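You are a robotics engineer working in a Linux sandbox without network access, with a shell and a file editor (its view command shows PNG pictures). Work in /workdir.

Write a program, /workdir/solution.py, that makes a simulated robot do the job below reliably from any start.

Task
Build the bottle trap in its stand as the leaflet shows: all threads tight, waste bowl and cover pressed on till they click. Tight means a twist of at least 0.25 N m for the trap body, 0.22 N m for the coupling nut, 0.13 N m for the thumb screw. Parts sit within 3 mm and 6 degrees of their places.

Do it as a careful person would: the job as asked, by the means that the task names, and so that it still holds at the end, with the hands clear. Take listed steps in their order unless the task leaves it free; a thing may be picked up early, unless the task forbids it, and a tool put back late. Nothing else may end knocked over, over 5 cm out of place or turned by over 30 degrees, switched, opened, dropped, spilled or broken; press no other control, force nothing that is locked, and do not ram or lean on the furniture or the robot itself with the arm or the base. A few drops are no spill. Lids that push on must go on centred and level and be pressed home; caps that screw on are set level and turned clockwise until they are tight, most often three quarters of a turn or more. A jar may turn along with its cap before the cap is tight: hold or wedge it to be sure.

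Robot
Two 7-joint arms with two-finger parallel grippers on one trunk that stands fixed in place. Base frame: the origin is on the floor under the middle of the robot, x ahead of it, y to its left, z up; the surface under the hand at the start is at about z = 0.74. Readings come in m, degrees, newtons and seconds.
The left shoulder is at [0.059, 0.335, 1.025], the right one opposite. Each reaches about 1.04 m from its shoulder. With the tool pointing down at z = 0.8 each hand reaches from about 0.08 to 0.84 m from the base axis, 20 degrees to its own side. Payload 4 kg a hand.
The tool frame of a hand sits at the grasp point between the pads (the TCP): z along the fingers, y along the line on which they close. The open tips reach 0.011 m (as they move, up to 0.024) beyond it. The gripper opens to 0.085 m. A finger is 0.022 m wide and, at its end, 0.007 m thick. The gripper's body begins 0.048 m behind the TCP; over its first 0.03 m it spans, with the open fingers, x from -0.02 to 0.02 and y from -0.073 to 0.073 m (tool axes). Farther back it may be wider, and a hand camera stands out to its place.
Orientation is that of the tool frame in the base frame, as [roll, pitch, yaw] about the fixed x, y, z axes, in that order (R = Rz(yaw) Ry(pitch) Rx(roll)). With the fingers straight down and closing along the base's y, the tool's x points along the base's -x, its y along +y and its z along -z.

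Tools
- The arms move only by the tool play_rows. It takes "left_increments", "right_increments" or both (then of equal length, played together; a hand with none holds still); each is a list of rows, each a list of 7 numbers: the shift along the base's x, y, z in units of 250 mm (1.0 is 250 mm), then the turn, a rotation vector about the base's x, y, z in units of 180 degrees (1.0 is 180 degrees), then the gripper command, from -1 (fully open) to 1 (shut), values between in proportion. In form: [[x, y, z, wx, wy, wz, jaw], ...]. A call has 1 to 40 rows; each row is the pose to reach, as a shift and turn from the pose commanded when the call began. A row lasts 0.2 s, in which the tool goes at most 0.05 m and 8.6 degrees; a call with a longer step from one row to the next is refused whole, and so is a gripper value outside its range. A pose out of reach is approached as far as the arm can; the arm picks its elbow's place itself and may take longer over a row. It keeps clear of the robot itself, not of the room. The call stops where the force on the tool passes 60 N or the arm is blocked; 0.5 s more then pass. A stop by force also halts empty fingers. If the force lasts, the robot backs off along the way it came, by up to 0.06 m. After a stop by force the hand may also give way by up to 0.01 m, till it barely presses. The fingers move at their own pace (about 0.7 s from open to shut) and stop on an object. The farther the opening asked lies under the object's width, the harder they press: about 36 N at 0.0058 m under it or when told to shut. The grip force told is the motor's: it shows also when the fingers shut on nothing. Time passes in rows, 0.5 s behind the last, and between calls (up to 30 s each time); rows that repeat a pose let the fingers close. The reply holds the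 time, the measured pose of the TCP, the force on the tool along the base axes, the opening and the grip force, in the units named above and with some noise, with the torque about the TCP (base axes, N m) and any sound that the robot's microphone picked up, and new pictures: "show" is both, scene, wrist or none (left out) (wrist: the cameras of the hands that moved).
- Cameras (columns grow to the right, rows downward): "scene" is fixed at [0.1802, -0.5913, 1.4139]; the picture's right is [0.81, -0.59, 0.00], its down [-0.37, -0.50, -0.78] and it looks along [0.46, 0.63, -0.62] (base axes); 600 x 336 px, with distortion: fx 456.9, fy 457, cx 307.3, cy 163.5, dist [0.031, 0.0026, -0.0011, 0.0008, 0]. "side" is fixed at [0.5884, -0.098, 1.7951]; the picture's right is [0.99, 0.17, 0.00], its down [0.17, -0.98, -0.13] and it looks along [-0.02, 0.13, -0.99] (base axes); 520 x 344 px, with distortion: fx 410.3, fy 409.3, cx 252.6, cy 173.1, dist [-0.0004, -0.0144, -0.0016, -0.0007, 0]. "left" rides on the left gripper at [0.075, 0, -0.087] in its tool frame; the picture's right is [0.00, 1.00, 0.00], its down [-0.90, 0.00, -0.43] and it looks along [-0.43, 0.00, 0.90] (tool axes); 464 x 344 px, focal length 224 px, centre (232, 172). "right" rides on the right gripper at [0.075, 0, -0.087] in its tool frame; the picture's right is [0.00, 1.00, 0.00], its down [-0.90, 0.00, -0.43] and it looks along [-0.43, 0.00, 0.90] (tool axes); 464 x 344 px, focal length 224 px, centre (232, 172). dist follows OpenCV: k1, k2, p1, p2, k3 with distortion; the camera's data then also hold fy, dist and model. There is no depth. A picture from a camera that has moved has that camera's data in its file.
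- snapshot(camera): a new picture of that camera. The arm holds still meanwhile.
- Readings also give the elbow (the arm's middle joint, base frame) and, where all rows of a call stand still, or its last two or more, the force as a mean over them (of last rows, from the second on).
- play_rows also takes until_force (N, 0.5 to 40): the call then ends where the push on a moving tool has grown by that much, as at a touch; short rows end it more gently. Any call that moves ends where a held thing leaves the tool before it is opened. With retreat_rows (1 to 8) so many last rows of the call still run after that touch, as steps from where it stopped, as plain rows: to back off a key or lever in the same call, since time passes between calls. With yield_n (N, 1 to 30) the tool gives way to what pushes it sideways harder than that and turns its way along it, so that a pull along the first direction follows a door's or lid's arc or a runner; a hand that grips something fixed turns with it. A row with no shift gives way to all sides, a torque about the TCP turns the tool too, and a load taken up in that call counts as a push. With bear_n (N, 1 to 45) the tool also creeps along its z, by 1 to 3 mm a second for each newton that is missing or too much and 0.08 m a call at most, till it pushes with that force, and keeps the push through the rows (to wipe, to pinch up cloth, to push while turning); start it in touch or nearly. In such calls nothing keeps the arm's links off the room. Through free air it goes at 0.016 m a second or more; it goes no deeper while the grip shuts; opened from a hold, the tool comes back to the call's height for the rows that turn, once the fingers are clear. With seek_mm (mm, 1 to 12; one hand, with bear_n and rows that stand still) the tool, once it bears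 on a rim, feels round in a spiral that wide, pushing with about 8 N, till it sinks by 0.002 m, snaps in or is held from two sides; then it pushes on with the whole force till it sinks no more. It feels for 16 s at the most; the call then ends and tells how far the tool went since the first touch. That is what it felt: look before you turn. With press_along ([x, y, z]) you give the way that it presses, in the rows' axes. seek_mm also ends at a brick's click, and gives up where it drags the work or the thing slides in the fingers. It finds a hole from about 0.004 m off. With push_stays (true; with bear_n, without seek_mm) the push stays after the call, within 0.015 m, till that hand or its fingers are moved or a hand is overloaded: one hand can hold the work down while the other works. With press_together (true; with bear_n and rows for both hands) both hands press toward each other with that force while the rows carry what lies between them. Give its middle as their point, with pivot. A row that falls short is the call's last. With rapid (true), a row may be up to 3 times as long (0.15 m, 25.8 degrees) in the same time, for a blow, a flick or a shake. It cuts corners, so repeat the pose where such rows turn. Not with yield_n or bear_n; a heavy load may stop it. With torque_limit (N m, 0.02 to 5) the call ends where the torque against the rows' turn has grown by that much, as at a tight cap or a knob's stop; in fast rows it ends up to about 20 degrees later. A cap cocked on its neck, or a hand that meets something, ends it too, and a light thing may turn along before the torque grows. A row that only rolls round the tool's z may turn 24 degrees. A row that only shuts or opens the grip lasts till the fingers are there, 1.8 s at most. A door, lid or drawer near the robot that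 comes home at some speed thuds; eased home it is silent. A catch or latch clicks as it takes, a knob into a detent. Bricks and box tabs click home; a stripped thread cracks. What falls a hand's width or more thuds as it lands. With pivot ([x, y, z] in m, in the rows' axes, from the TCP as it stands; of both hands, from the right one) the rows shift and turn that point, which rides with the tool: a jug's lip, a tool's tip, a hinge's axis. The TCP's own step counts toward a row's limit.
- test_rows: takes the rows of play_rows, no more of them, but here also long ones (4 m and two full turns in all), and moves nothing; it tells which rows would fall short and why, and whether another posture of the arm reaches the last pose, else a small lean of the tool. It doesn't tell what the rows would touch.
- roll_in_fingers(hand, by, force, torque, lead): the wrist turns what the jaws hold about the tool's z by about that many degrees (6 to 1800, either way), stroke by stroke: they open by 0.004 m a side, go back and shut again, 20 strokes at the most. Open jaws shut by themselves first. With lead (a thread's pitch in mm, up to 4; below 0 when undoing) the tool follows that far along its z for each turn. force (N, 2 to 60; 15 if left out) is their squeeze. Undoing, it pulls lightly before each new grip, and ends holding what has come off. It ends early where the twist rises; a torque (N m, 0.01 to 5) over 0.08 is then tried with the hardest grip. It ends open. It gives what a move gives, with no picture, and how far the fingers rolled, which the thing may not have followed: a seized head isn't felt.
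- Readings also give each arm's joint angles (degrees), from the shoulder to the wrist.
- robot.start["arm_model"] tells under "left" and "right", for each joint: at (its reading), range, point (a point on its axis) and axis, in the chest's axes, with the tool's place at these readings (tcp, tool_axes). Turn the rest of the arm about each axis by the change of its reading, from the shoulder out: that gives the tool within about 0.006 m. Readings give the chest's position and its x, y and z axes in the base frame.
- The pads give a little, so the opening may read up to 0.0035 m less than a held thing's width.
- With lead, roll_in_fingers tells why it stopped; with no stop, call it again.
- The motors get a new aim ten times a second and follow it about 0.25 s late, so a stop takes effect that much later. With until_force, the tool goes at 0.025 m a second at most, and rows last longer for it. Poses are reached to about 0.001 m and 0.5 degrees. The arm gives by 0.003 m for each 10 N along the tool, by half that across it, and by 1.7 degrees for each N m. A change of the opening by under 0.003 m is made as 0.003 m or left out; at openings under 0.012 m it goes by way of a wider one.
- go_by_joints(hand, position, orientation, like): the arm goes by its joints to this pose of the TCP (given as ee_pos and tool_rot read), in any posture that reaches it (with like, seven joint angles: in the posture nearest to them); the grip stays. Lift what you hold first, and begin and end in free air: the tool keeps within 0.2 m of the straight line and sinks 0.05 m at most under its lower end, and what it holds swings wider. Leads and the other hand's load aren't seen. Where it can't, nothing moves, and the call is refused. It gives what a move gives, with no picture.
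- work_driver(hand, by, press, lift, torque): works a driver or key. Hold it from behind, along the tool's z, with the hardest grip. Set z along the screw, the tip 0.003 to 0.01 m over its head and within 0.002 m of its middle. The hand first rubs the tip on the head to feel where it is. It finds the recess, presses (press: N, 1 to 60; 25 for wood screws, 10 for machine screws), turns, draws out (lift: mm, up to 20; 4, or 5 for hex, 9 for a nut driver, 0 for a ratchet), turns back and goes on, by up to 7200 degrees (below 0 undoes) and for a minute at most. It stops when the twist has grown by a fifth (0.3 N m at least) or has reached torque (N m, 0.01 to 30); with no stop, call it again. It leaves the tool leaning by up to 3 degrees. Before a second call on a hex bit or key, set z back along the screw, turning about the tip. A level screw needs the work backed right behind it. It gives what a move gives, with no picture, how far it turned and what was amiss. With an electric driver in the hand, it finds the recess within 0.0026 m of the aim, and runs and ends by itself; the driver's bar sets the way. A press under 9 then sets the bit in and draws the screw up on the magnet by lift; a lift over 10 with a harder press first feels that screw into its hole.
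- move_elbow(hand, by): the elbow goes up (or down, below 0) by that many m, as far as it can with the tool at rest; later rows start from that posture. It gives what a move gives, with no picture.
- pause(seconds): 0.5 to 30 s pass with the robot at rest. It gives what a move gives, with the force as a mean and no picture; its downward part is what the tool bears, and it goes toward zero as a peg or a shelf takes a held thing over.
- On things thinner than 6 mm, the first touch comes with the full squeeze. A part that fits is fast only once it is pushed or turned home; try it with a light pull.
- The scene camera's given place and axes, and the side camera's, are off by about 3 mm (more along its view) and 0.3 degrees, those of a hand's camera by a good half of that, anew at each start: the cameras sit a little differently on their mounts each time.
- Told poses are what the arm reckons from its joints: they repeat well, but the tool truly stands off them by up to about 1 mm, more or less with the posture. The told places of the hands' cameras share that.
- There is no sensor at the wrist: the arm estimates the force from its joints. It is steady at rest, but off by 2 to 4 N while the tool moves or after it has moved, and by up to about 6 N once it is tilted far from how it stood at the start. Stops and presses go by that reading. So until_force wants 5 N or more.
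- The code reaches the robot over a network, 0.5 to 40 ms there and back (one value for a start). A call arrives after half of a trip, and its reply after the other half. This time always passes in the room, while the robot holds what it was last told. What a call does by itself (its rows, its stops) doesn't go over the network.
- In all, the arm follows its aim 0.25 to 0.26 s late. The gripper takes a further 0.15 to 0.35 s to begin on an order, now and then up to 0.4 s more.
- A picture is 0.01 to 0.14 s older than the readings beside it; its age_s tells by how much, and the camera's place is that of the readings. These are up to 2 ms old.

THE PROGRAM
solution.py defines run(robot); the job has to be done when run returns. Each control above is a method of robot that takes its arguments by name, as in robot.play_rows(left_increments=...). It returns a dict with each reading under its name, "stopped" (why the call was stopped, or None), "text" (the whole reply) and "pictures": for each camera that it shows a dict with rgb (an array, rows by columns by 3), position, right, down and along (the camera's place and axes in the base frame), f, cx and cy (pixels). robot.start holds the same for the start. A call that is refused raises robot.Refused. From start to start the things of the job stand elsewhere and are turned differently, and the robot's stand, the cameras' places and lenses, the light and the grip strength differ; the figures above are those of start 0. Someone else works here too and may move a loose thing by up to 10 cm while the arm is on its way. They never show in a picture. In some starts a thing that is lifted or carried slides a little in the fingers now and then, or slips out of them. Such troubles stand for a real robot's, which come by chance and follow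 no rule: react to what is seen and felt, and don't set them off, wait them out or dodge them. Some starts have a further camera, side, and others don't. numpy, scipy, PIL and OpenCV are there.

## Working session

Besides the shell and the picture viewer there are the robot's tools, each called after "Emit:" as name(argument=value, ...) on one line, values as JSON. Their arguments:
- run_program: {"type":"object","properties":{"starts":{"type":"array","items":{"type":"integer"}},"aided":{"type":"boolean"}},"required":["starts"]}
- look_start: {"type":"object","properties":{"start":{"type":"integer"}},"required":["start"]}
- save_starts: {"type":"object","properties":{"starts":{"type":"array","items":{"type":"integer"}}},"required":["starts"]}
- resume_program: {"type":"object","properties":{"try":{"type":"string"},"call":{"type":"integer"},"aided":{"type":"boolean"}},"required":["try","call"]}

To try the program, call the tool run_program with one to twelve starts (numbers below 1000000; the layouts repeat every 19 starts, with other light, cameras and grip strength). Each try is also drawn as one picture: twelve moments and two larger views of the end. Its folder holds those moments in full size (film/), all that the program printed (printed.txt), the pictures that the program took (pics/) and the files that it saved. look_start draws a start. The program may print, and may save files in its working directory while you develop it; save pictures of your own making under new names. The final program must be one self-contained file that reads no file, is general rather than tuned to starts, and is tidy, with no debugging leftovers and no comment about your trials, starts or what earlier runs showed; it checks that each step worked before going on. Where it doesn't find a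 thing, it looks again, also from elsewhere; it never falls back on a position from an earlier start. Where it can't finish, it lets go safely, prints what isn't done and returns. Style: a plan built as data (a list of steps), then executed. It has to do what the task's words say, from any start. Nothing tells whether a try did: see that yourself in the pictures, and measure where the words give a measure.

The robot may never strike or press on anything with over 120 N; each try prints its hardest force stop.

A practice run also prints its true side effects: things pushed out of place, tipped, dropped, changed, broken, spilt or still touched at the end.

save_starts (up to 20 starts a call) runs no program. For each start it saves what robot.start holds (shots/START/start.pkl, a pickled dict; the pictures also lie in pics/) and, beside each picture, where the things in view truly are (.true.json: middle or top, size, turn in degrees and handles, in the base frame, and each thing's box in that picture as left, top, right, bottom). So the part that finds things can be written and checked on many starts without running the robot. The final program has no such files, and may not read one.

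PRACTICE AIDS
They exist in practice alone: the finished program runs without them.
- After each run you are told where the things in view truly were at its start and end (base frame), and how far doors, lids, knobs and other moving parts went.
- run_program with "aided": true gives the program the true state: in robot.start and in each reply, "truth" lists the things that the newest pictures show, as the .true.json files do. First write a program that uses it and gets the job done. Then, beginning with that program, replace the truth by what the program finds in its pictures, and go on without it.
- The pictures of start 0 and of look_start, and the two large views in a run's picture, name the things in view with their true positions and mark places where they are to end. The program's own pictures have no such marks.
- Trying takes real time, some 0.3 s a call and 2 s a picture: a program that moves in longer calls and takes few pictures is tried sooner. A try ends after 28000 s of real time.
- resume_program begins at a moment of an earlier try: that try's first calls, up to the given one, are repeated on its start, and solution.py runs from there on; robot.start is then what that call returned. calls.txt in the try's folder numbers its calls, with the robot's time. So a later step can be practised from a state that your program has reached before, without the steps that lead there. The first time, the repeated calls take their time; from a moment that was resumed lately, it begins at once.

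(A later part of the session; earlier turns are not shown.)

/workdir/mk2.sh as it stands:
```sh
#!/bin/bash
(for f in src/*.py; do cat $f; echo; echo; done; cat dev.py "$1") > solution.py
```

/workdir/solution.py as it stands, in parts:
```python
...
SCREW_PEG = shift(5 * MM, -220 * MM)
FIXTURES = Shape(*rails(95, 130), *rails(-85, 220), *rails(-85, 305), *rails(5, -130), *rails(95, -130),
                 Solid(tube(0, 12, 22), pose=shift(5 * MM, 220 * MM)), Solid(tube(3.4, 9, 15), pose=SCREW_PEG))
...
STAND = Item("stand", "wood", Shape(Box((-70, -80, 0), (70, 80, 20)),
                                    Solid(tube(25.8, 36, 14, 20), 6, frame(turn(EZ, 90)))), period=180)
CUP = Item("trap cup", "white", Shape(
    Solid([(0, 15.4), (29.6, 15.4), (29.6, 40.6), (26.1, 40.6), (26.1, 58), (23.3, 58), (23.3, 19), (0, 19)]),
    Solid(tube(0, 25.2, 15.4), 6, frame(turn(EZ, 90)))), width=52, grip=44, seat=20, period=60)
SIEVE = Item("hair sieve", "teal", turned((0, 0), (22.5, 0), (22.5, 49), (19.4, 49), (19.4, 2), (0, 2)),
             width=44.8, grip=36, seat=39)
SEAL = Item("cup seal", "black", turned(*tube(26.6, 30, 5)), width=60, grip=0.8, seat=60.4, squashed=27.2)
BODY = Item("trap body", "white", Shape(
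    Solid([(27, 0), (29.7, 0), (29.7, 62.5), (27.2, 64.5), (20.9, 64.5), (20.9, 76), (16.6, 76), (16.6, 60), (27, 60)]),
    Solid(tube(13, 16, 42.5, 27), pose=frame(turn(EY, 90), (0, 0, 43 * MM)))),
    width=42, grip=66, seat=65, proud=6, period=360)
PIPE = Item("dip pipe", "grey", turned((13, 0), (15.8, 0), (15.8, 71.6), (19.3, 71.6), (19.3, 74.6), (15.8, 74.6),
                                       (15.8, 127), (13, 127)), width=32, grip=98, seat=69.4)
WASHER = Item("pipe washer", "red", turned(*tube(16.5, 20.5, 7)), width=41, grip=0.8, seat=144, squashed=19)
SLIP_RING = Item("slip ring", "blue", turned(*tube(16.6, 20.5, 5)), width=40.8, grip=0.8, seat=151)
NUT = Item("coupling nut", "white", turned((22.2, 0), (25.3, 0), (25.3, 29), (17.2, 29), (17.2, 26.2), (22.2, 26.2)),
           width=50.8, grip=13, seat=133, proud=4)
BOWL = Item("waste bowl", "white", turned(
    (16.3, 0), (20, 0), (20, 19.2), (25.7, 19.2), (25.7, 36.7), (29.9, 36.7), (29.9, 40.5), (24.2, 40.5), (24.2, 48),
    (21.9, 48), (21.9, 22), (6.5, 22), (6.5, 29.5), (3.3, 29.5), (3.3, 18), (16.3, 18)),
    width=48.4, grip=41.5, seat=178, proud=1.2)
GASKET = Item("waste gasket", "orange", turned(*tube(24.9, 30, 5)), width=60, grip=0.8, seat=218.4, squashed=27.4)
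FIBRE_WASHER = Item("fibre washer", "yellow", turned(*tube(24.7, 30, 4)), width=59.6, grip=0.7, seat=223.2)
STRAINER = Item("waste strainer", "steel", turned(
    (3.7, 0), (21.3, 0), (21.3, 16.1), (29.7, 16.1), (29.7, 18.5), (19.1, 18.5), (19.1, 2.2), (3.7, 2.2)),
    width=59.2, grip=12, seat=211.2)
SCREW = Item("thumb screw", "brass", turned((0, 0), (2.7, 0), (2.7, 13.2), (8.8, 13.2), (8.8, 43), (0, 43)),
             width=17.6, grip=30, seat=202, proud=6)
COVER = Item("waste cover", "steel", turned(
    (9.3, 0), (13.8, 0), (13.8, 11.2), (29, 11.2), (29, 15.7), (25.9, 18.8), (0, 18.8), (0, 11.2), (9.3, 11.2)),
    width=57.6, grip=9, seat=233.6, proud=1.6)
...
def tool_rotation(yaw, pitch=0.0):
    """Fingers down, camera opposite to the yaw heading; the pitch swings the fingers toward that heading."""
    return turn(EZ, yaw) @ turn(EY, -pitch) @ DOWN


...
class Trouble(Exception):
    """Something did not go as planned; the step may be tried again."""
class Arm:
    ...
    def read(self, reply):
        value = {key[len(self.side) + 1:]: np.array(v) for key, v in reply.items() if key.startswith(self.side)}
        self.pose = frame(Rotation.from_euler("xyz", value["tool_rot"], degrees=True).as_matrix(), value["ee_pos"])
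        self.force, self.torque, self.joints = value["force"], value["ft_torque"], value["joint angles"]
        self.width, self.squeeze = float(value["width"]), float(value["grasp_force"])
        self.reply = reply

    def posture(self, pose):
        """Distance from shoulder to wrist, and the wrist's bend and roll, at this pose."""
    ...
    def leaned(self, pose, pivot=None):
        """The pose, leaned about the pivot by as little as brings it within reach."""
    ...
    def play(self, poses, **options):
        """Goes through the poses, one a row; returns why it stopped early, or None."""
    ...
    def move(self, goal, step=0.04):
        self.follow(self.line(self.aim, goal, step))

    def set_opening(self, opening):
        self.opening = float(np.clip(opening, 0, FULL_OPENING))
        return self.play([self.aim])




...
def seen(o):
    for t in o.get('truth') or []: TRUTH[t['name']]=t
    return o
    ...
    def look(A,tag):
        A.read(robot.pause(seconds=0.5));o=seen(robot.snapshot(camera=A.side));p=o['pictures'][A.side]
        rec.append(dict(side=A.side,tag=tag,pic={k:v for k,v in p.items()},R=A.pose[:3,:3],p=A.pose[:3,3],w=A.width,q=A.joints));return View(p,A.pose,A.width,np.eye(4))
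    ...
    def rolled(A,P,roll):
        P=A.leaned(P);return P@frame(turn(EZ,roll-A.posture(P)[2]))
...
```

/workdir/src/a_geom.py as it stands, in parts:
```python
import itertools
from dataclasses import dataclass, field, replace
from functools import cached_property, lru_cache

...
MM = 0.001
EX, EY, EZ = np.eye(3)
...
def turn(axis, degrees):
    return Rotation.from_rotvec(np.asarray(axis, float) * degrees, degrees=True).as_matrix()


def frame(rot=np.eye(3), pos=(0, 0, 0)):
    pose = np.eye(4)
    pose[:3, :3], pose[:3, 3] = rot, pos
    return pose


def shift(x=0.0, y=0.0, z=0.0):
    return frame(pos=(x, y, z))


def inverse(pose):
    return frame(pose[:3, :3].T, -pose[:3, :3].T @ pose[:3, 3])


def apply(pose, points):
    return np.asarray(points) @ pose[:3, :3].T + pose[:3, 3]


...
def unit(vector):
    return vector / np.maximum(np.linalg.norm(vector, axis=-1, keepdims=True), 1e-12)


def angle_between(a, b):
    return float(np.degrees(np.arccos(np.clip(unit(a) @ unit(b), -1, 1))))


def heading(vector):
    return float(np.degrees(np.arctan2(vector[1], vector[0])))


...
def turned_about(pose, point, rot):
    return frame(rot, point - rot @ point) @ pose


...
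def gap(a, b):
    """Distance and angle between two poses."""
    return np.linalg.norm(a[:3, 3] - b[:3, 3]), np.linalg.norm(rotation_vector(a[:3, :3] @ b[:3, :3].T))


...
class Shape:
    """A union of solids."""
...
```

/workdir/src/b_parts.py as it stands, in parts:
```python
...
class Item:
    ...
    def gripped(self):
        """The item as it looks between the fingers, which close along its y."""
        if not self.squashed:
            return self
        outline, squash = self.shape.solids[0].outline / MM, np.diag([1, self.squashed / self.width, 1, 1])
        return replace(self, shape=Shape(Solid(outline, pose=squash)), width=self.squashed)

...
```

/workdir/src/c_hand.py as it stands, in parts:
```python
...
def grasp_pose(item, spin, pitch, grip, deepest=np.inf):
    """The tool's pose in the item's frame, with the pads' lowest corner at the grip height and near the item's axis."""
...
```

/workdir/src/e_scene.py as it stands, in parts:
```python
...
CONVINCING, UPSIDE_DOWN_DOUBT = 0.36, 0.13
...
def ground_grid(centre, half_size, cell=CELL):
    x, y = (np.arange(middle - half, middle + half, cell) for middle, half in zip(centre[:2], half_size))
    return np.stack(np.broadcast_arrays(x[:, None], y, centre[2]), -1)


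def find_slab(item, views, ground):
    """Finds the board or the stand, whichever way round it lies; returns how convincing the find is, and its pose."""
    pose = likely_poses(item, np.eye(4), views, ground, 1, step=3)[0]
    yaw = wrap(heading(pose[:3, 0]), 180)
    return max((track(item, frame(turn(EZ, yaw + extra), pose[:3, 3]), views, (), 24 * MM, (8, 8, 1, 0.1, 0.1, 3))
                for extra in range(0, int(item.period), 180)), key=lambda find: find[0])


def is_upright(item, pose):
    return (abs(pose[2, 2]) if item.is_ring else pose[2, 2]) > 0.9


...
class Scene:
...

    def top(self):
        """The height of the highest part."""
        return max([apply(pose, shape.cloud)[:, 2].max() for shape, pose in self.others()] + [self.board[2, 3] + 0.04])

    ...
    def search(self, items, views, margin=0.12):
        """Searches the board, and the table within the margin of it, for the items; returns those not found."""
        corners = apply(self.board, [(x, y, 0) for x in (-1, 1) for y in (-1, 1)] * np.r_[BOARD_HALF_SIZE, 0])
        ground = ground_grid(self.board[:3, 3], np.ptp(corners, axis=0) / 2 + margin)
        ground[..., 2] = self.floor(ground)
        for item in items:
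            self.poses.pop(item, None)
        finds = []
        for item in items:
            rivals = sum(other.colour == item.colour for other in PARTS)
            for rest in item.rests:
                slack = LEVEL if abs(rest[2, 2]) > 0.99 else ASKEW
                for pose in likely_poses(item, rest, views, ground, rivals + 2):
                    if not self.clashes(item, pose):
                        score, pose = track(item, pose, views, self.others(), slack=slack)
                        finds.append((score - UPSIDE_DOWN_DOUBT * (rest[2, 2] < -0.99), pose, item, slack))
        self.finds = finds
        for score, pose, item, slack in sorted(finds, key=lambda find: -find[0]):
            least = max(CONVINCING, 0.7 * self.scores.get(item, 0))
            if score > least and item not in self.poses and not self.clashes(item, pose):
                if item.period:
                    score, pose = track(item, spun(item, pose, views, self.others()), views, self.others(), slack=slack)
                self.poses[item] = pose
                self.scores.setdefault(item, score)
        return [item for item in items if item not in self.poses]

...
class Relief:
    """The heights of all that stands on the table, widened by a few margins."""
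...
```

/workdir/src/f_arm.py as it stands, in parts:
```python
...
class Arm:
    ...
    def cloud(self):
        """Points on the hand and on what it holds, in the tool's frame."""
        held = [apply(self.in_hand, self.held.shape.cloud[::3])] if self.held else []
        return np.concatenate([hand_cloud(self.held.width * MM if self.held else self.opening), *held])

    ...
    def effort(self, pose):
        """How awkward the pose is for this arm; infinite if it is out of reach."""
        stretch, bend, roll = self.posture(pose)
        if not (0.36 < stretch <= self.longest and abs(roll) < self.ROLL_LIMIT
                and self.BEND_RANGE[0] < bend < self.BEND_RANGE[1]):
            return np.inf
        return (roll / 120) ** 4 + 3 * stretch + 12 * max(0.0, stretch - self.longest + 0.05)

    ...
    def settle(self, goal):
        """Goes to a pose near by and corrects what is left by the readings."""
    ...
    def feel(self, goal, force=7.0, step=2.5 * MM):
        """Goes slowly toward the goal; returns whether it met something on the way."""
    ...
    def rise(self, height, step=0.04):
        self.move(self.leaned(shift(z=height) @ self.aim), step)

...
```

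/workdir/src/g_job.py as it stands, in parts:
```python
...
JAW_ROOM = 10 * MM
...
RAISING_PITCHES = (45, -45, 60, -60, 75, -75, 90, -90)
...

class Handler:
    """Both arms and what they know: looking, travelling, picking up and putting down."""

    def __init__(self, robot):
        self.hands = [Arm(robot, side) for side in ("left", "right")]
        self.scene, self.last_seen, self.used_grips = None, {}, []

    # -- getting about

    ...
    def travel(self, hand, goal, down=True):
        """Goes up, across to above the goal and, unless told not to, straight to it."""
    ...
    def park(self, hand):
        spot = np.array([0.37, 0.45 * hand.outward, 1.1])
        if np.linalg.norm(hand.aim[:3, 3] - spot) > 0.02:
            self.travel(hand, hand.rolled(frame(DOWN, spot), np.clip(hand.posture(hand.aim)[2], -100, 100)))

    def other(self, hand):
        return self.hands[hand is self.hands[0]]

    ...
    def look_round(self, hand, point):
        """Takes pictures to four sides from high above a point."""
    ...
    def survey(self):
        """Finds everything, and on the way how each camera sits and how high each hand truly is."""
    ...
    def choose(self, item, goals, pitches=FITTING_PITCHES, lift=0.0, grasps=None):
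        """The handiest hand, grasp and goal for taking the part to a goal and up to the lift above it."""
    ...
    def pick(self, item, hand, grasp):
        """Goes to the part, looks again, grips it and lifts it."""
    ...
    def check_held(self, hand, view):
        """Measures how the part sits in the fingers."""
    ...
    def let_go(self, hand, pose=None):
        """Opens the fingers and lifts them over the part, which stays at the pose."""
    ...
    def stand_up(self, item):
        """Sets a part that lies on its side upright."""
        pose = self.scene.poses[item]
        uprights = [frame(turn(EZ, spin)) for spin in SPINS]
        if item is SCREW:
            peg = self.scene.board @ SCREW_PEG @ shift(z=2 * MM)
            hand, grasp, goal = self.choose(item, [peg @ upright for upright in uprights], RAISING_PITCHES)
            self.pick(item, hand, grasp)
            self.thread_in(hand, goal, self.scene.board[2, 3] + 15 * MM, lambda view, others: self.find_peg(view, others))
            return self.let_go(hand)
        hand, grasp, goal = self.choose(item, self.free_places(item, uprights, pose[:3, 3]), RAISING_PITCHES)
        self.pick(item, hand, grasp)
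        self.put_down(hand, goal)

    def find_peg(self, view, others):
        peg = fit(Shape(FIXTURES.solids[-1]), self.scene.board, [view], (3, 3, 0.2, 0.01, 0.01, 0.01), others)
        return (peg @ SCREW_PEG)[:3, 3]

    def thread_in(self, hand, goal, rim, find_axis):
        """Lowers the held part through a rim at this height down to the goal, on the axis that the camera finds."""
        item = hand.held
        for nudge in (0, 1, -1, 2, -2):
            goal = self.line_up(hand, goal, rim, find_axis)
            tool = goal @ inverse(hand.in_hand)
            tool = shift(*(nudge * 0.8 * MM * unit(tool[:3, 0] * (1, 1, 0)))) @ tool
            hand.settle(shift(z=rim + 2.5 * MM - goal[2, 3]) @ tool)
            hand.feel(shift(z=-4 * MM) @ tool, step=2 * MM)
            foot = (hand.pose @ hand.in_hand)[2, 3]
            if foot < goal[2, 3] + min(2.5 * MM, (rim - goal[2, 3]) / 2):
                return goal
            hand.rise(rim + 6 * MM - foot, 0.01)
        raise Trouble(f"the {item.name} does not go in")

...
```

View /workdir/start0/pics/000_scene.png

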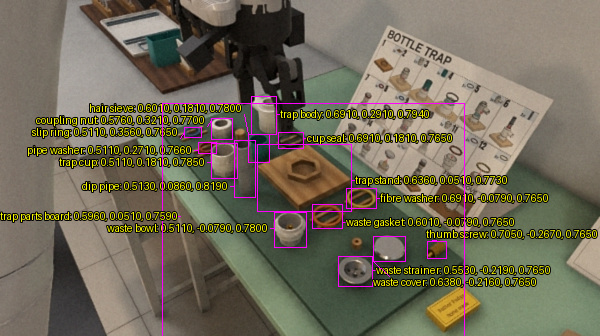

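```bash
cd /workdir; python3 - <<'E'
import re
p='src/g_job.py';s=open(p).read()
s=s.replace('''            self.thread_in(hand, goal, self.scene.board[2, 3] + 15 * MM, lambda view, others: self.find_peg(view, others))
''','''            self.thread_in(hand, goal, self.scene.board[2, 3] + 15 * MM, self.find_peg)
''')
s=s.replace('''        peg = fit(Shape(FIXTURES.solids[-1]), self.scene.board, [view], (3, 3, 0.2, 0.01, 0.01, 0.01), others)
        return (peg @ SCREW_PEG)[:3, 3]
''','''        """Where the picture shows the screw's peg."""
        return fit(Shape(FIXTURES.solids[-1]), self.scene.board, [view], (3, 3, 0.2, 0.01, 0.01, 0.01), others) @ SCREW_PEG
''')
a=s.index('    def thread_in')
s=s[:a]+'''    def thread_in(self, hand, goal, rim, find_base, press_on=4 * MM):
        """Lowers the held part through a rim at this height to the goal, given in a frame that the camera finds."""
        item = hand.held
        for nudge in (0, 1, -1, 2, -2):
            place = self.line_up(hand, goal, rim, find_base)
            tool = place @ inverse(hand.in_hand)
            tool = shift(*(nudge * 0.6 * MM * unit(tool[:3, 0] * (1, 1, 0)))) @ tool
            hand.settle(shift(z=rim + 2.5 * MM - place[2, 3]) @ tool)
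            hand.feel(shift(z=-press_on) @ tool, step=2 * MM)
            foot = (hand.pose @ hand.in_hand)[2, 3]
            if foot < place[2, 3] + min(2.5 * MM, (rim - place[2, 3]) / 2):
                return place
            hand.rise(rim + 6 * MM - foot, 0.01)
        raise Trouble(f"the {item.name} does not go in")

    def line_up(self, hand, goal, rim, find_base):
        """Looks at the held part and at the rim from beside it, then brings the part over the rim."""
        def hover(base):
            return shift(z=rim + 8 * MM - (base @ goal)[2, 3]) @ base @ goal @ inverse(hand.in_hand)

        over = hover(find_base())
        aside = shift(*(-55 * MM * unit(over[:3, 0] * (1, 1, 0)))) @ over
        lack = max(Relief(self.scene, self.scene.built).lack(apply(aside, hand.cloud())), 4 * MM)
        if gap(hand.aim, over)[0] < 0.02:
            hand.move(hand.leaned(shift(z=lack) @ over))
            hand.move(hand.leaned(shift(z=lack) @ aside))
        else:
            self.travel(hand, shift(z=lack) @ aside)
        view = hand.look()
        self.check_held(hand, view)
        base = find_base(view, [(hand.held.gripped.shape, view.tool @ hand.in_hand)])
        hand.move(hand.leaned(shift(z=lack) @ hover(base)))
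        hand.move(hand.leaned(hover(base)))
        return base @ goal
'''
s=s.replace('''            peg = self.scene.board @ SCREW_PEG @ shift(z=2 * MM)
            hand, grasp, goal = self.choose(item, [peg @ upright for upright in uprights], RAISING_PITCHES)
            self.pick(item, hand, grasp)
            self.thread_in(hand, goal, self.scene.board[2, 3] + 15 * MM, self.find_peg)
''','''            peg = self.find_peg()
            hand, grasp, goal = self.choose(item, [peg @ shift(z=2 * MM) @ upright for upright in uprights], RAISING_PITCHES)
            self.pick(item, hand, grasp)
            self.thread_in(hand, inverse(peg) @ goal, peg[2, 3] + 15 * MM, self.find_peg)
''')
s=s.replace('''    def find_peg(self, view, others):
        """Where the picture shows the screw's peg."""
        return fit(Shape(FIXTURES.solids[-1]), self.scene.board, [view], (3, 3, 0.2, 0.01, 0.01, 0.01), others) @ SCREW_PEG
''','''    def find_peg(self, view=None, others=()):
        """The pose of the screw's peg, by the picture if there is one."""
        board = self.scene.board
        if view:
            board = fit(Shape(FIXTURES.solids[-1]), board, [view], (3, 3, 0.2, 0.01, 0.01, 0.01), others)
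        return board @ SCREW_PEG
''')
open(p,'w').write(s)
E
cat > src/h_build.py <<'E'
# ---------------------------------------------------------------- building

STIFFNESS = 1.5 / MM     # newtons of push for each metre that the aim lies below the hand
STROKE = 280.0
OUTLET_HEADING = -90.0


class Builder(Handler):
    """The skills that the plan calls for."""

    # -- the tower in the stand

    def find_tower(self, guide, view=None, others=()):
        """The stand's pose; with a picture, the tower is first moved to where that shows the guide."""
        scene = self.scene
        if view:
            pose = scene.stand if guide is STAND else scene.poses[guide]
            score, found = track(guide, pose, [view], [*scene.others(guide), *others], 6 * MM,
                                 (5, 5, 0.3, 0.05, 0.05, 3 if guide is STAND else 0.05))
            if score < 0.25:
                raise TowerMoved(f"the {guide.name} is not where it was")
            yaw = heading(found[:3, 0]) - heading(pose[:3, 0]) if guide is STAND else 0
            offset = (apply(found, EZ * guide.height) - apply(pose, EZ * guide.height))[:2]
            scene.move_tower(shift(*offset) @ turned_about(scene.stand, scene.stand[:3, 3], turn(EZ, yaw)))
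        return scene.stand

    def refind_tower(self):
        scene, spot = self.scene, self.scene.stand[:3, 3]
        views = self.look_round(min(self.hands, key=lambda hand: np.linalg.norm(hand.shoulder - spot)), spot)
        score, stand = find_slab(STAND, views, ground_grid(spot, (0.25, 0.25), 4 * MM))
        if score < CONVINCING:
            raise Trouble("the stand is not to be seen")
        scene.move_tower(frame(turn(EZ, heading(stand[:3, 0])), (*stand[:2, 3], spot[2])))

    def seat(self, item, spin=0.0, above=0.0):
        return self.scene.stand @ frame(turn(EZ, spin), EZ * (item.seat + above) * MM)

    def inspect(self, hand, item):
        """Checks in a picture that the part sits in the tower as the scene has it."""
        scene, view = self.scene, hand.look()
        pose, others = scene.poses[item], scene.others(item)
        found = fit(item.shape, pose, [view], (2, 2, 3, 3, 3, 3), others)
        score = agreement(item, found, [view], others)[0]
        return score > 0.25 and gap(found, pose)[0] < 2.5 * MM and angle_between(found[:3, 2], EZ) < 4

    # -- putting parts in

    def fetch(self, step):
        """Picks the step's part up; returns the hand and the part's place in the stand's frame."""
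        item, scene = step.part, self.scene
        if item not in scene.poses:
            self.search([item])
        if not is_upright(item, scene.poses[item]):
            self.stand_up(item)
        if item.is_ring and scene.poses[item][2, 2] < 0:
            scene.poses[item] = scene.poses[item] @ frame(turn(EX, 180), EZ * item.height)
        spins = [OUTLET_HEADING + 12] if item is BODY else np.arange(0, 360, item.period or 15)
        goals = [self.seat(item, spin, item.proud + step.early) for spin in spins]
        hand, grasp, goal = self.choose(item, goals, lift=self.rim(step) + 8 * MM - goals[0][2, 3])
        self.pick(item, hand, grasp)
        return hand, inverse(scene.stand) @ goal

    def rim(self, step):
        return self.scene.stand[2, 3] + step.rim * MM

    def leave(self, hand, pose):
        """Lets go of a part in the tower and checks that it stays there."""
        item = hand.held
        self.let_go(hand, pose)
        self.scene.built.append(item)
        if not self.inspect(hand, item):
            raise Trouble(f"the {item.name} does not sit right")

    def insert(self, step):
        hand, goal = self.fetch(step)
        place = self.thread_in(hand, goal, self.rim(step), partial(self.find_tower, step.guide), 0 if step.early else 4 * MM)
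        self.leave(hand, shift(z=-step.early * MM) @ place)

    def press_on(self, step):
        hand, goal = self.fetch(step)
        place = self.thread_in(hand, goal, self.rim(step), partial(self.find_tower, step.guide))
        hand.heard, light = "", hand.force[2]
        for _ in range(12):
            hand.play([shift(z=-2.5 * MM) @ hand.aim] * 3)
            if "snap" in hand.heard or "click" in hand.heard or hand.force[2] - light > 35:
                break
        hand.play([hand.pose])
        if "snap" not in hand.heard and "click" not in hand.heard:
            raise Trouble(f"the {step.part.name} did not click")
        self.leave(hand, shift(z=-step.part.proud * MM) @ place)

    def drop_over(self, step):
        hand, goal = self.fetch(step)
        item = step.part
        place = self.line_up(hand, goal, self.rim(step), partial(self.find_tower, step.guide))
        hand.settle(shift(z=self.rim(step) + 1.0 * MM - place[2, 3]) @ place @ inverse(hand.in_hand))
        self.leave(hand, place)

    # -- threads

    def steady(self, hand):
        """Holds the waste bowl from the side; returns the pose from which the hand came."""
        scene = self.scene

        def hold(yaw):
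            rot = tool_rotation(yaw, 90)
            return frame(rot, apply(scene.poses[BOWL], EZ * 20 * MM) - 8 * MM * rot[:, 2])

        yaw = min(-hand.outward * np.arange(45, 100, 15), key=lambda yaw: hand.effort(hold(yaw)))
        self.park(self.other(hand))
        hand.opening = 0.075
        self.travel(hand, hold(yaw) @ shift(z=-0.08))
        self.find_tower(BOWL, hand.look())
        hand.settle(hold(yaw) @ shift(z=-0.04))
        hand.feel(hold(yaw), step=4 * MM)
        hand.set_opening(0)
        if abs(hand.width / MM - 51.4) > 4:
            raise Trouble("the fingers missed the waste bowl")

    def screw(self, step):
        """Turns a part clockwise, stroke by stroke, until it resists with the step's torque."""
        item, scene = step.part, self.scene
        grasp = grasp_pose(item, 0, 0, item.grip * MM)
        hand = min(self.hands, key=lambda hand: hand.posture(scene.poses[item] @ grasp)[0])
        if step.steadied:
            self.steady(self.other(hand))
        else:
            self.park(self.other(hand))

        def start():
            return hand.rolled(scene.poses[item] @ grasp, -STROKE / 2)

        hand.opening = item.width * MM + JAW_ROOM
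        self.travel(hand, shift(z=item.height - item.grip * MM + 25 * MM) @ start())
        self.find_tower(item, hand.look())
        hand.settle(shift(z=15 * MM) @ start())
        hand.feel(start())
        left, tight = 360 * item.proud / step.lead, 0
        for _ in range(16):
            hand.settle(start())
            hand.set_opening(0)
            if abs(hand.width / MM - item.width) > 4:
                raise Trouble(f"the fingers missed the {item.name}")
            first = hand.aim
            hand.play([shift(z=-step.push / STIFFNESS * (1 if left < STROKE + 90 else 0.3)) @ first] * 2)
            angles = [0.0]
            while angles[-1] < STROKE:
                angles.append(min(STROKE, angles[-1] + (20 if left - angles[-1] > 80 else 2.5)))
            pushed = hand.aim
            stopped = hand.play([pushed @ frame(turn(EZ, angle)) for angle in angles[1:]], torque_limit=step.torque)
            turned = (heading(first[:3, 0]) - heading(hand.pose[:3, 0]) + 20) % 360 - 20
            left -= turned
            scene.poses[item] = self.seat(item, heading(scene.poses[item][:3, 0]) - heading(scene.stand[:3, 0]) - turned,
                                          max(0.0, left) / 360 * step.lead)
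            hand.play([hand.pose])
            hand.set_opening(item.width * MM + JAW_ROOM)
            tight += bool(stopped)
            if tight == 2:
                break
            back = np.linspace(turned, 0, int(abs(turned) / 20) + 2)[1:]
            hand.play([hand.aim @ frame(turn(EZ, angle - turned)) for angle in back])
        hand.rise(item.height - item.grip * MM + 25 * MM, 0.02)
        if step.steadied:
            holder = self.other(hand)
            holder.set_opening(0.075)
            holder.move(holder.aim @ shift(z=-0.08))
        if tight < 2 or not self.inspect(hand, item):
            raise Trouble(f"the {item.name} is not tight")
E
cat > src/i_plan.py <<'E'
# ---------------------------------------------------------------- the plan

@dataclass(frozen=True)
class Step:
    """One step of the leaflet (lengths in mm)."""

    skill: object
    part: Item
    guide: Item = None       # the piece on which the part is lined up
    rim: float = 0.0         # height above the board of what the part has to pass
    early: float = 0.0       # how far above its seat the fingers let go of it
    lead: float = 0.0        # of the thread
    torque: float = 0.0      # N m to tighten with
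    push: float = 0.0        # N to bear down with, which keeps the stand from turning along
    steadied: bool = False   # whether the other hand holds the bowl


PLAN = [
    Step(Builder.insert, CUP, guide=STAND, rim=34),
    Step(Builder.insert, SIEVE, guide=CUP, rim=78),
    Step(Builder.drop_over, SEAL, guide=SIEVE, rim=88),
    Step(Builder.insert, BODY, guide=CUP, rim=88),
    Step(Builder.screw, BODY, lead=2, torque=0.4, push=22),
    Step(Builder.insert, PIPE, guide=BODY, rim=141),
    Step(Builder.drop_over, WASHER, guide=PIPE, rim=196),
    Step(Builder.insert, SLIP_RING, guide=PIPE, rim=196),
    Step(Builder.insert, NUT, guide=PIPE, rim=196),
    Step(Builder.screw, NUT, lead=2, torque=0.35, push=18),
    Step(Builder.press_on, BOWL, guide=PIPE, rim=196),
    Step(Builder.drop_over, GASKET, guide=BOWL, rim=226),
    Step(Builder.insert, FIBRE_WASHER, guide=BOWL, rim=226),
    Step(Builder.insert, STRAINER, guide=BOWL, rim=227, early=4.5),
    Step(Builder.insert, SCREW, guide=STRAINER, rim=230),
    Step(Builder.screw, SCREW, lead=1, torque=0.22, push=6, steadied=True),
    Step(Builder.press_on, COVER, guide=SCREW, rim=245),
]


def run(robot):
    builder = Builder(robot)
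    builder.survey()
    for step in PLAN:
        step.skill(builder, step)
    for hand in builder.hands:
        builder.park(hand)
E
python3 - <<'E'
p='/workdir/src/a_geom.py';s=open(p).read()
s=s.replace("from dataclasses import dataclass, field, replace","from dataclasses import dataclass, replace").replace("import cached_property, lru_cache","import cached_property, lru_cache, partial")
open(p,'w').write(s)
p='/workdir/src/e_scene.py';s=open(p).read()
s=s.replace('''    def top(self):''','''    def move_tower(self, stand):
        """Puts the stand, with all that is built in it, at a new pose."""
        for item in self.built:
            self.poses[item] = stand @ inverse(self.stand) @ self.poses[item]
        self.stand = stand

    def top(self):''').replace("        self.finds = finds\n","")
open(p,'w').write(s)
p='/workdir/src/g_job.py';s=open(p).read()
s=s.replace('''class Handler:''','''class TowerMoved(Trouble):
    """The stand is not where it was last seen."""


class Handler:''')
open(p,'w').write(s)
E
cat > log.py <<'E'
# ---- dev logging
import pickle,time,traceback,sys
np.set_printoptions(suppress=True,precision=2,linewidth=220)
TRUTH={};LOG=open('log.txt','w');CLK=[0,0];VIEWS=[];DEPTH=[0]
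def log(*a): print('%4d %6.1f'%(CLK[1],CLK[0]),'  '*DEPTH[0],*a,file=LOG,flush=True)
class Spy:
    def __init__(s,r):
        s._r=r;s.start=r.start;s.Refused=r.Refused
        for t in r.start.get('truth') or []: TRUTH[t['name']]=t
    def __getattr__(s,n):
        f=getattr(s._r,n)
        def g(**k):
            o=f(**k);CLK[1]+=1;CLK[0]=o.get('clock',CLK[0])
            for t in o.get('truth') or []: TRUTH[t['name']]=t
            ex=[l for l in o.get('text','').split('\n') if l.startswith('heard')]
            if o.get('stopped') or ex or n=='move_elbow': log('!',n,str(o.get('stopped'))[:110],*ex)
            return o
        return g
def mm(P): return np.round(P[:3,3]*1000,1)
def tstr(it):
    t=TRUTH.get({'stand':'trap stand'}.get(it.name,it.name))
    if not t: return ''
    c=np.array(t['centre'])
    if it is BODY and t['tilt']<20: c=c-turn(EZ,t['yaw'])[:,0]*0.02
    return 'TRUE %s yaw %s tilt %s z %s'%(np.round(c[:2]*1000),t['yaw'],t['tilt'],t['foot_top_z'])
def pstr(P): return '%s yaw %.1f tilt %.1f'%(mm(P),heading(P[:3,0]),angle_between(P[:3,2],EZ))
def hstr(h): return '%s %s F%s T%s w %.1f g %.0f'%(h.side[0],mm(h.pose),h.force,h.torque,h.width*1000,h.squeeze)
def wrapm(cls,name,before=None,after=None):
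    f=getattr(cls,name)
    def g(*a,**k):
        if before: log(name,before(*a,**k))
        DEPTH[0]+=1
        try: r=f(*a,**k)
        finally: DEPTH[0]-=1
        if after:
            m=after(r,*a,**k)
            if m: log(name+':',m)
        return r
    setattr(cls,name,g)
LAST={}
_track,_agree,_fit=track,agreement,fit
def track(item,*a,**k):
    r=_track(item,*a,**k);LAST[item.name]=r;return r
def agreement(item,*a,**k):
    r=_agree(item,*a,**k);LAST['score']=r;return r
def fit(*a,**k):
    r=_fit(*a,**k);LAST['fit']=r;return r
def _look(r,h):
    VIEWS.append(dict(side=h.side,call=CLK[1],rgb=np.uint8(h.robot._last['rgb']) if 0 else None,told=r.told,tool=r.tool,w=r.opening,mount=h.mount,tint=h.tint,f=r.focal,c=r.centre,truth=dict(TRUTH),
      held=h.held and h.held.name,in_hand=h.in_hand,poses={i.name:p for i,p in BUILDER[0].scene.poses.items()} if BUILDER[0].scene else {},stand=BUILDER[0].scene and BUILDER[0].scene.stand,board=BUILDER[0].scene and BUILDER[0].scene.board))
    return ''
BUILDER=[None]
wrapm(Handler,'__init__',after=lambda r,s,rb:BUILDER.__setitem__(0,s))
wrapm(Arm,'look',after=_look)
wrapm(Handler,'survey',after=lambda r,s:'\n'+'\n'.join('      %-14s %.2f %s %s'%(i.name,s.scene.scores[i],pstr(p),tstr(i)) for i,p in s.scene.poses.items())+'\n stand '+pstr(s.scene.stand)+tstr(STAND))
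wrapm(Handler,'feel_board',after=lambda r,s,h,v:'%s %.2f'%(h.side,h.height_error*1000))
wrapm(Handler,'search',before=lambda s,i:[x.name for x in i],after=lambda r,s,i:[(x.name,pstr(s.scene.poses[x]),tstr(x)) for x in i])
wrapm(Handler,'confirm',after=lambda r,s,v,i,**k:'%.2f/%.2f %s %s'%(LAST[i.name][0],s.scene.scores[i],pstr(s.scene.poses[i]),tstr(i)))
wrapm(Handler,'choose',after=lambda r,s,i,*a,**k:'%s pitch %.0f posture %s -> %s'%(r[0].side,angle_between(r[1][:3,2],-EZ),np.array(r[0].posture(s.scene.poses[i]@r[1])),np.array(r[0].posture(r[2]@r[1]))))
wrapm(Handler,'pick',after=lambda r,s,i,h,g:hstr(h))
wrapm(Handler,'check_held',before=None,after=lambda r,s,h,v:'in hand %s axis %s | %s %s'%(mm(h.in_hand),h.in_hand[:3,2]*57.3,pstr(v.tool@h.in_hand),tstr(h.held)))
wrapm(Handler,'stand_up',before=lambda s,i:i.name)
wrapm(Arm,'feel',after=lambda r,h,g,*a,**k:'%s %s goal %s %s'%(r,hstr(h),mm(g),'foot %.1f'%((h.pose@h.in_hand)[2,3]*1000) if h.held else ''))
wrapm(Builder,'find_tower',after=lambda r,s,g,v=None,o=():v and '%s %.2f %s %s'%(g.name,LAST[g.name][0],pstr(LAST[g.name][1]),tstr(g)))
wrapm(Builder,'inspect',after=lambda r,s,h,i:'%s %.2f %s vs %s %s'%(r,LAST['score'][0],pstr(LAST['fit']),mm(s.scene.poses[i]),tstr(i)))
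wrapm(Arm,'play',after=lambda r,h,p,**k:'torque_limit' in k and '%s yaw %.1f'%(hstr(h),heading(h.pose[:3,0])))
for n in ('insert','press_on','drop_over','screw'):
    old=getattr(Builder,n);wrapm(Builder,n,before=lambda s,st:'==== '+st.part.name)
    PLAN=[replace(st,skill=getattr(Builder,n)) if st.skill is old else st for st in PLAN]
_run=run
def run(robot):
    try: _run(Spy(robot))
    except Exception as e:
        log(traceback.format_exc());print('EXC',repr(e))
    finally: pickle.dump(VIEWS,open('views.pkl','wb'))
E
./mk2.sh /dev/null; cat > mk3.sh <<'E'
#!/bin/bash
(for f in src/*.py; do cat $f; echo; echo; done; cat log.py "$@") > solution.py
E
chmod +x mk3.sh; ./mk3.sh; python3 -c "
import os;os.chdir('/tmp');exec(open('/workdir/solution.py').read())"
```

```text
(no output)
```

Emit:
run_program(starts=[7], aided=true)

```text
start 7: the program ran to its end; ended at 104 s after 45 calls; force stops 0; side effects: none; picture: runs/028_start7/film.png
truly, at the start (base frame, m): trap cup middle [0.461, 0.131, 0.785], turned -90.0 degrees; hair sieve middle [0.46, 0.032, 0.78], turned -22.0 degrees; cup seal middle [0.641, 0.131, 0.765], turned -90.0 degrees; dip pipe middle [0.551, 0.221, 0.819], turned -90.0 degrees; pipe washer middle [0.461, 0.221, 0.766], turned -90.0 degrees; slip ring middle [0.461, 0.306, 0.765], turned -90.0 degrees; waste gasket middle [0.551, -0.129, 0.765], turned -90.0 degrees; fibre washer middle [0.641, -0.129, 0.765], turned -90.0 degrees; waste strainer middle [0.478, -0.285, 0.765], turned -161.0 degrees; trap body middle [0.641, 0.241, 0.794], turned 90.0 degrees; coupling nut middle [0.544, 0.335, 0.77], turned 14.0 degrees; waste bowl middle [0.461, -0.129, 0.78], turned -90.0 degrees; thumb screw middle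 [0.492, -0.203, 0.765], turned -143.0 degrees; waste cover middle [0.59, -0.21, 0.765], turned 71.0 degrees; trap stand middle [0.586, 0.001, 0.773], turned -90.0 degrees; trap parts board middle [0.546, 0.001, 0.759], turned -90.0 degrees
truly, at the end (base frame, m): trap cup middle [0.461, 0.131, 0.785], turned -90.0 degrees; hair sieve middle [0.46, 0.032, 0.78], turned -22.0 degrees; cup seal middle [0.641, 0.131, 0.765], turned -90.0 degrees; dip pipe middle [0.551, 0.221, 0.819], turned -90.0 degrees; pipe washer middle [0.461, 0.221, 0.766], turned -90.0 degrees; slip ring middle [0.461, 0.306, 0.765], turned -90.0 degrees; waste gasket middle [0.551, -0.129, 0.765], turned -90.0 degrees; fibre washer middle [0.641, -0.129, 0.765], turned -90.0 degrees; waste strainer middle [0.478, -0.285, 0.765], turned -161.0 degrees; trap body middle [0.641, 0.241, 0.794], turned 90.0 degrees; coupling nut middle [0.544, 0.335, 0.77], turned 14.0 degrees; waste bowl middle [0.461, -0.129, 0.78], turned -90.0 degrees; thumb screw middle [0.494, -0.206, 0.765], turned -54.0 degrees; waste cover middle [0.59, -0.21, 0.765], turned 71.0 degrees; trap parts board middle [0.546, 0.001, 0.759], turned -90.0 degrees; trap stand middle [0.586, 0.001, 0.773], turned -90.0 degrees
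truly, parts that move: brown mailer left inner wall turns from 90 (shut) to 0 (open) degrees: 0 at the start, 0 to 0 on the way, 0 at the end; brown mailer left front ear turns from 90 (shut) to 0 (open) degrees: -0 at the start, -0 to -0 on the way, -0 at the end
EXC TypeError("can't multiply sequence by non-int of type 'numpy.bool'")
```

```bash
cd /workdir; cat runs/028_start7/log.txt; cat runs/028_start7/calls.txt | cut -c1-200 | tail -22
```

```text
  23   42.1    ! move_elbow None
  30   51.7    ! move_elbow None
  34   57.6    ! move_elbow None
  38   85.0          ! play_rows stopped in row 18 (right hand): the force on the tool changed by as much as was asked; the commanded pose now 
  38   85.0      feel: True r [456.1 -65.4 779.5] F[-0.1  0.5  1.4] T[-0.11 -0.08  0.02] w 30.0 g 0 goal [456.3 -64.5 765.6] 
  39   85.7    feel_board: right -0.07
  44  103.4          ! play_rows stopped in row 17 (left hand): the force on the tool changed by as much as was asked; the commanded pose now l
  44  103.4      feel: True l [456.7 -24.4 779.6] F[-1.8 -1.4  1.6] T[ 0.22 -0.32  0.11] w 30.0 g 0 goal [456.2 -24.5 765.6] 
  45  104.1    feel_board: left 0.03
  45  104.1  survey: 
      fibre washer   0.82 [ 641.8 -128.7  763.3] yaw -0.1 tilt 0.0 TRUE [ 641. -129.] yaw -90.0 tilt 0 z [0.763, 0.767]
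      coupling nut   0.80 [542.6 334.2 755.9] yaw 5.9 tilt 0.2 TRUE [544. 335.] yaw 14.0 tilt 0 z [0.756, 0.785]
      trap body      0.78 [640.4 220.4 756.1] yaw 90.5 tilt 0.1 TRUE [641. 221.] yaw 90.0 tilt 0 z [0.756, 0.832]
      hair sieve     0.78 [459.6  30.5 756.5] yaw -0.9 tilt 0.1 TRUE [460.  32.] yaw -22.0 tilt 0 z [0.756, 0.805]
      waste cover    0.77 [ 590.8 -210.3  756.3] yaw 0.1 tilt 0.0 TRUE [ 590. -210.] yaw 71.0 tilt 0 z [0.756, 0.775]
      waste strainer 0.76 [ 478.4 -285.6  756.3] yaw 0.0 tilt 0.1 TRUE [ 478. -285.] yaw -161.0 tilt 0 z [0.756, 0.775]
      waste bowl     0.76 [ 461.1 -129.   756.3] yaw -0.9 tilt 0.1 TRUE [ 461. -129.] yaw -90.0 tilt 0 z [0.756, 0.804]
      trap cup       0.76 [460.4 129.7 756.3] yaw 59.5 tilt 0.2 TRUE [461. 131.] yaw -90.0 tilt 0 z [0.756, 0.814]
      dip pipe       0.71 [550.2 220.3 756.2] yaw 1.9 tilt 0.1 TRUE [551. 221.] yaw -90.0 tilt 0 z [0.756, 0.883]
      pipe washer    0.68 [459.8 220.  763.3] yaw -0.1 tilt 0.0 TRUE [461. 221.] yaw -90.0 tilt 0 z [0.763, 0.77]
      slip ring      0.66 [459.6 305.2 763.2] yaw 0.0 tilt 0.0 TRUE [461. 306.] yaw -90.0 tilt 0 z [0.763, 0.768]
      thumb screw    0.64 [ 474.9 -216.9  765.8] yaw -52.7 tilt 91.2 TRUE [ 494. -206.] yaw -54.0 tilt 90 z [0.754, 0.776]
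      waste gasket   0.63 [ 551.4 -128.8  763.3] yaw -0.2 tilt 0.0 TRUE [ 551. -129.] yaw -90.0 tilt 0 z [0.763, 0.768]
      cup seal       0.53 [640.9 130.1 763. ] yaw -0.1 tilt 0.1 TRUE [641. 131.] yaw -90.0 tilt 0 z [0.763, 0.768]
 stand [586.3   0.7 756. ] yaw 0.1 tilt 0.0TRUE [586.   1.] yaw -90.0 tilt 0 z [0.756, 0.79]
  45  104.1  insert ==== trap cup
  45  104.1  Traceback (most recent call last):
  File "solution.py", line 1569, in run
    try: _run(Spy(robot))
         ~~~~^^^^^^^^^^^^
  File "solution.py", line 1493, in run
    step.skill(builder, step)
    ~~~~~~~~~~^^^^^^^^^^^^^^^
  File "solution.py", line 1530, in g
    try: r=f(*a,**k)
           ~^^^^^^^^
  File "solution.py", line 1355, in insert
    hand, goal = self.fetch(step)
                 ~~~~~~~~~~^^^^^^
  File "solution.py", line 1339, in fetch
    hand, grasp, goal = self.choose(item, goals, lift=self.rim(step) + 8 * MM - goals[0][2, 3])
                        ~~~~~~~~~~~^^^^^^^^^^^^^^^^^^^^^^^^^^^^^^^^^^^^^^^^^^^^^^^^^^^^^^^^^^^^
  File "solution.py", line 1530, in g
    try: r=f(*a,**k)
           ~^^^^^^^^
  File "solution.py", line 1118, in choose
    at_part, at_goal = Relief(self.scene, [item]), Relief(self.scene, [item] + self.scene.built * (lift > 0))
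                                                                               ~~~~~~~~~~~~~~~~~^~~~~~~~~~~~
TypeError: can't multiply sequence by non-int of type 'numpy.bool'

24 43.2 s pause
25 43.2 s snapshot
26 46.3 s play_rows
27 47.4 s pause
28 47.4 s snapshot
29 50.5 s play_rows
30 51.7 s move_elbow
31 52.8 s pause
32 52.8 s snapshot
33 56.1 s play_rows
34 57.6 s move_elbow
35 58.6 s pause
36 58.6 s snapshot
37 80.9 s play_rows
38 85.0 s play_rows
39 85.7 s play_rows
40 89.3 s play_rows
41 92.9 s play_rows
42 96.4 s play_rows
43 99.5 s play_rows
44 103.4 s play_rows
45 104.1 s play_rows
```

```bash
cd /workdir; sed -i 's/\[item\] + self.scene.built \* (lift > 0))/[item, *self.scene.built] if lift else [item])/' src/g_job.py; ./mk3.sh
```

```text
(no output)
```

Emit:
run_program(starts=[7], aided=true)

```text
start 7: the program ran to its end; ended at 226 s after 153 calls; force stops 0; side effects: st sieve is still touched; picture: runs/029_start7/film.png
truly, at the start (base frame, m): trap cup middle [0.461, 0.131, 0.785], turned -90.0 degrees; hair sieve middle [0.46, 0.032, 0.78], turned -22.0 degrees; cup seal middle [0.641, 0.131, 0.765], turned -90.0 degrees; dip pipe middle [0.551, 0.221, 0.819], turned -90.0 degrees; pipe washer middle [0.461, 0.221, 0.766], turned -90.0 degrees; slip ring middle [0.461, 0.306, 0.765], turned -90.0 degrees; waste gasket middle [0.551, -0.129, 0.765], turned -90.0 degrees; fibre washer middle [0.641, -0.129, 0.765], turned -90.0 degrees; waste strainer middle [0.478, -0.285, 0.765], turned -161.0 degrees; trap body middle [0.641, 0.241, 0.794], turned 90.0 degrees; coupling nut middle [0.544, 0.335, 0.77], turned 14.0 degrees; waste bowl middle [0.461, -0.129, 0.78], turned -90.0 degrees; thumb screw middle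 [0.492, -0.203, 0.765], turned -143.0 degrees; waste cover middle [0.59, -0.21, 0.765], turned 71.0 degrees; trap stand middle [0.586, 0.001, 0.773], turned -90.0 degrees; trap parts board middle [0.546, 0.001, 0.759], turned -90.0 degrees
truly, at the end (base frame, m): trap cup middle [0.587, 0.001, 0.805], turned -90.0 degrees; hair sieve middle [0.586, 0.001, 0.864], turned 9.0 degrees; cup seal middle [0.641, 0.131, 0.765], turned -90.0 degrees; dip pipe middle [0.551, 0.221, 0.819], turned -90.0 degrees; pipe washer middle [0.461, 0.221, 0.766], turned -90.0 degrees; slip ring middle [0.461, 0.306, 0.765], turned -90.0 degrees; waste gasket middle [0.551, -0.129, 0.765], turned -90.0 degrees; fibre washer middle [0.641, -0.129, 0.765], turned -90.0 degrees; waste strainer middle [0.478, -0.285, 0.765], turned -161.0 degrees; trap body middle [0.641, 0.241, 0.794], turned 90.0 degrees; coupling nut middle [0.544, 0.335, 0.77], turned 14.0 degrees; waste bowl middle [0.461, -0.129, 0.78], turned -90.0 degrees; thumb screw middle [0.494, -0.205, 0.765], turned -54.0 degrees; waste cover middle [0.59, -0.21, 0.765], turned 71.0 degrees; trap stand middle [0.586, 0.001, 0.773], turned -90.0 degrees; trap parts board middle [0.546, 0.001, 0.759], turned -90.0 degrees
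truly, parts that move: brown mailer left inner wall turns from 90 (shut) to 0 (open) degrees: 0 at the start, 0 to 0 on the way, 0 at the end; brown mailer left front ear turns from 90 (shut) to 0 (open) degrees: -0 at the start, -0 to -0 on the way, -0 at the end
EXC Trouble('the hair sieve does not go in')
```

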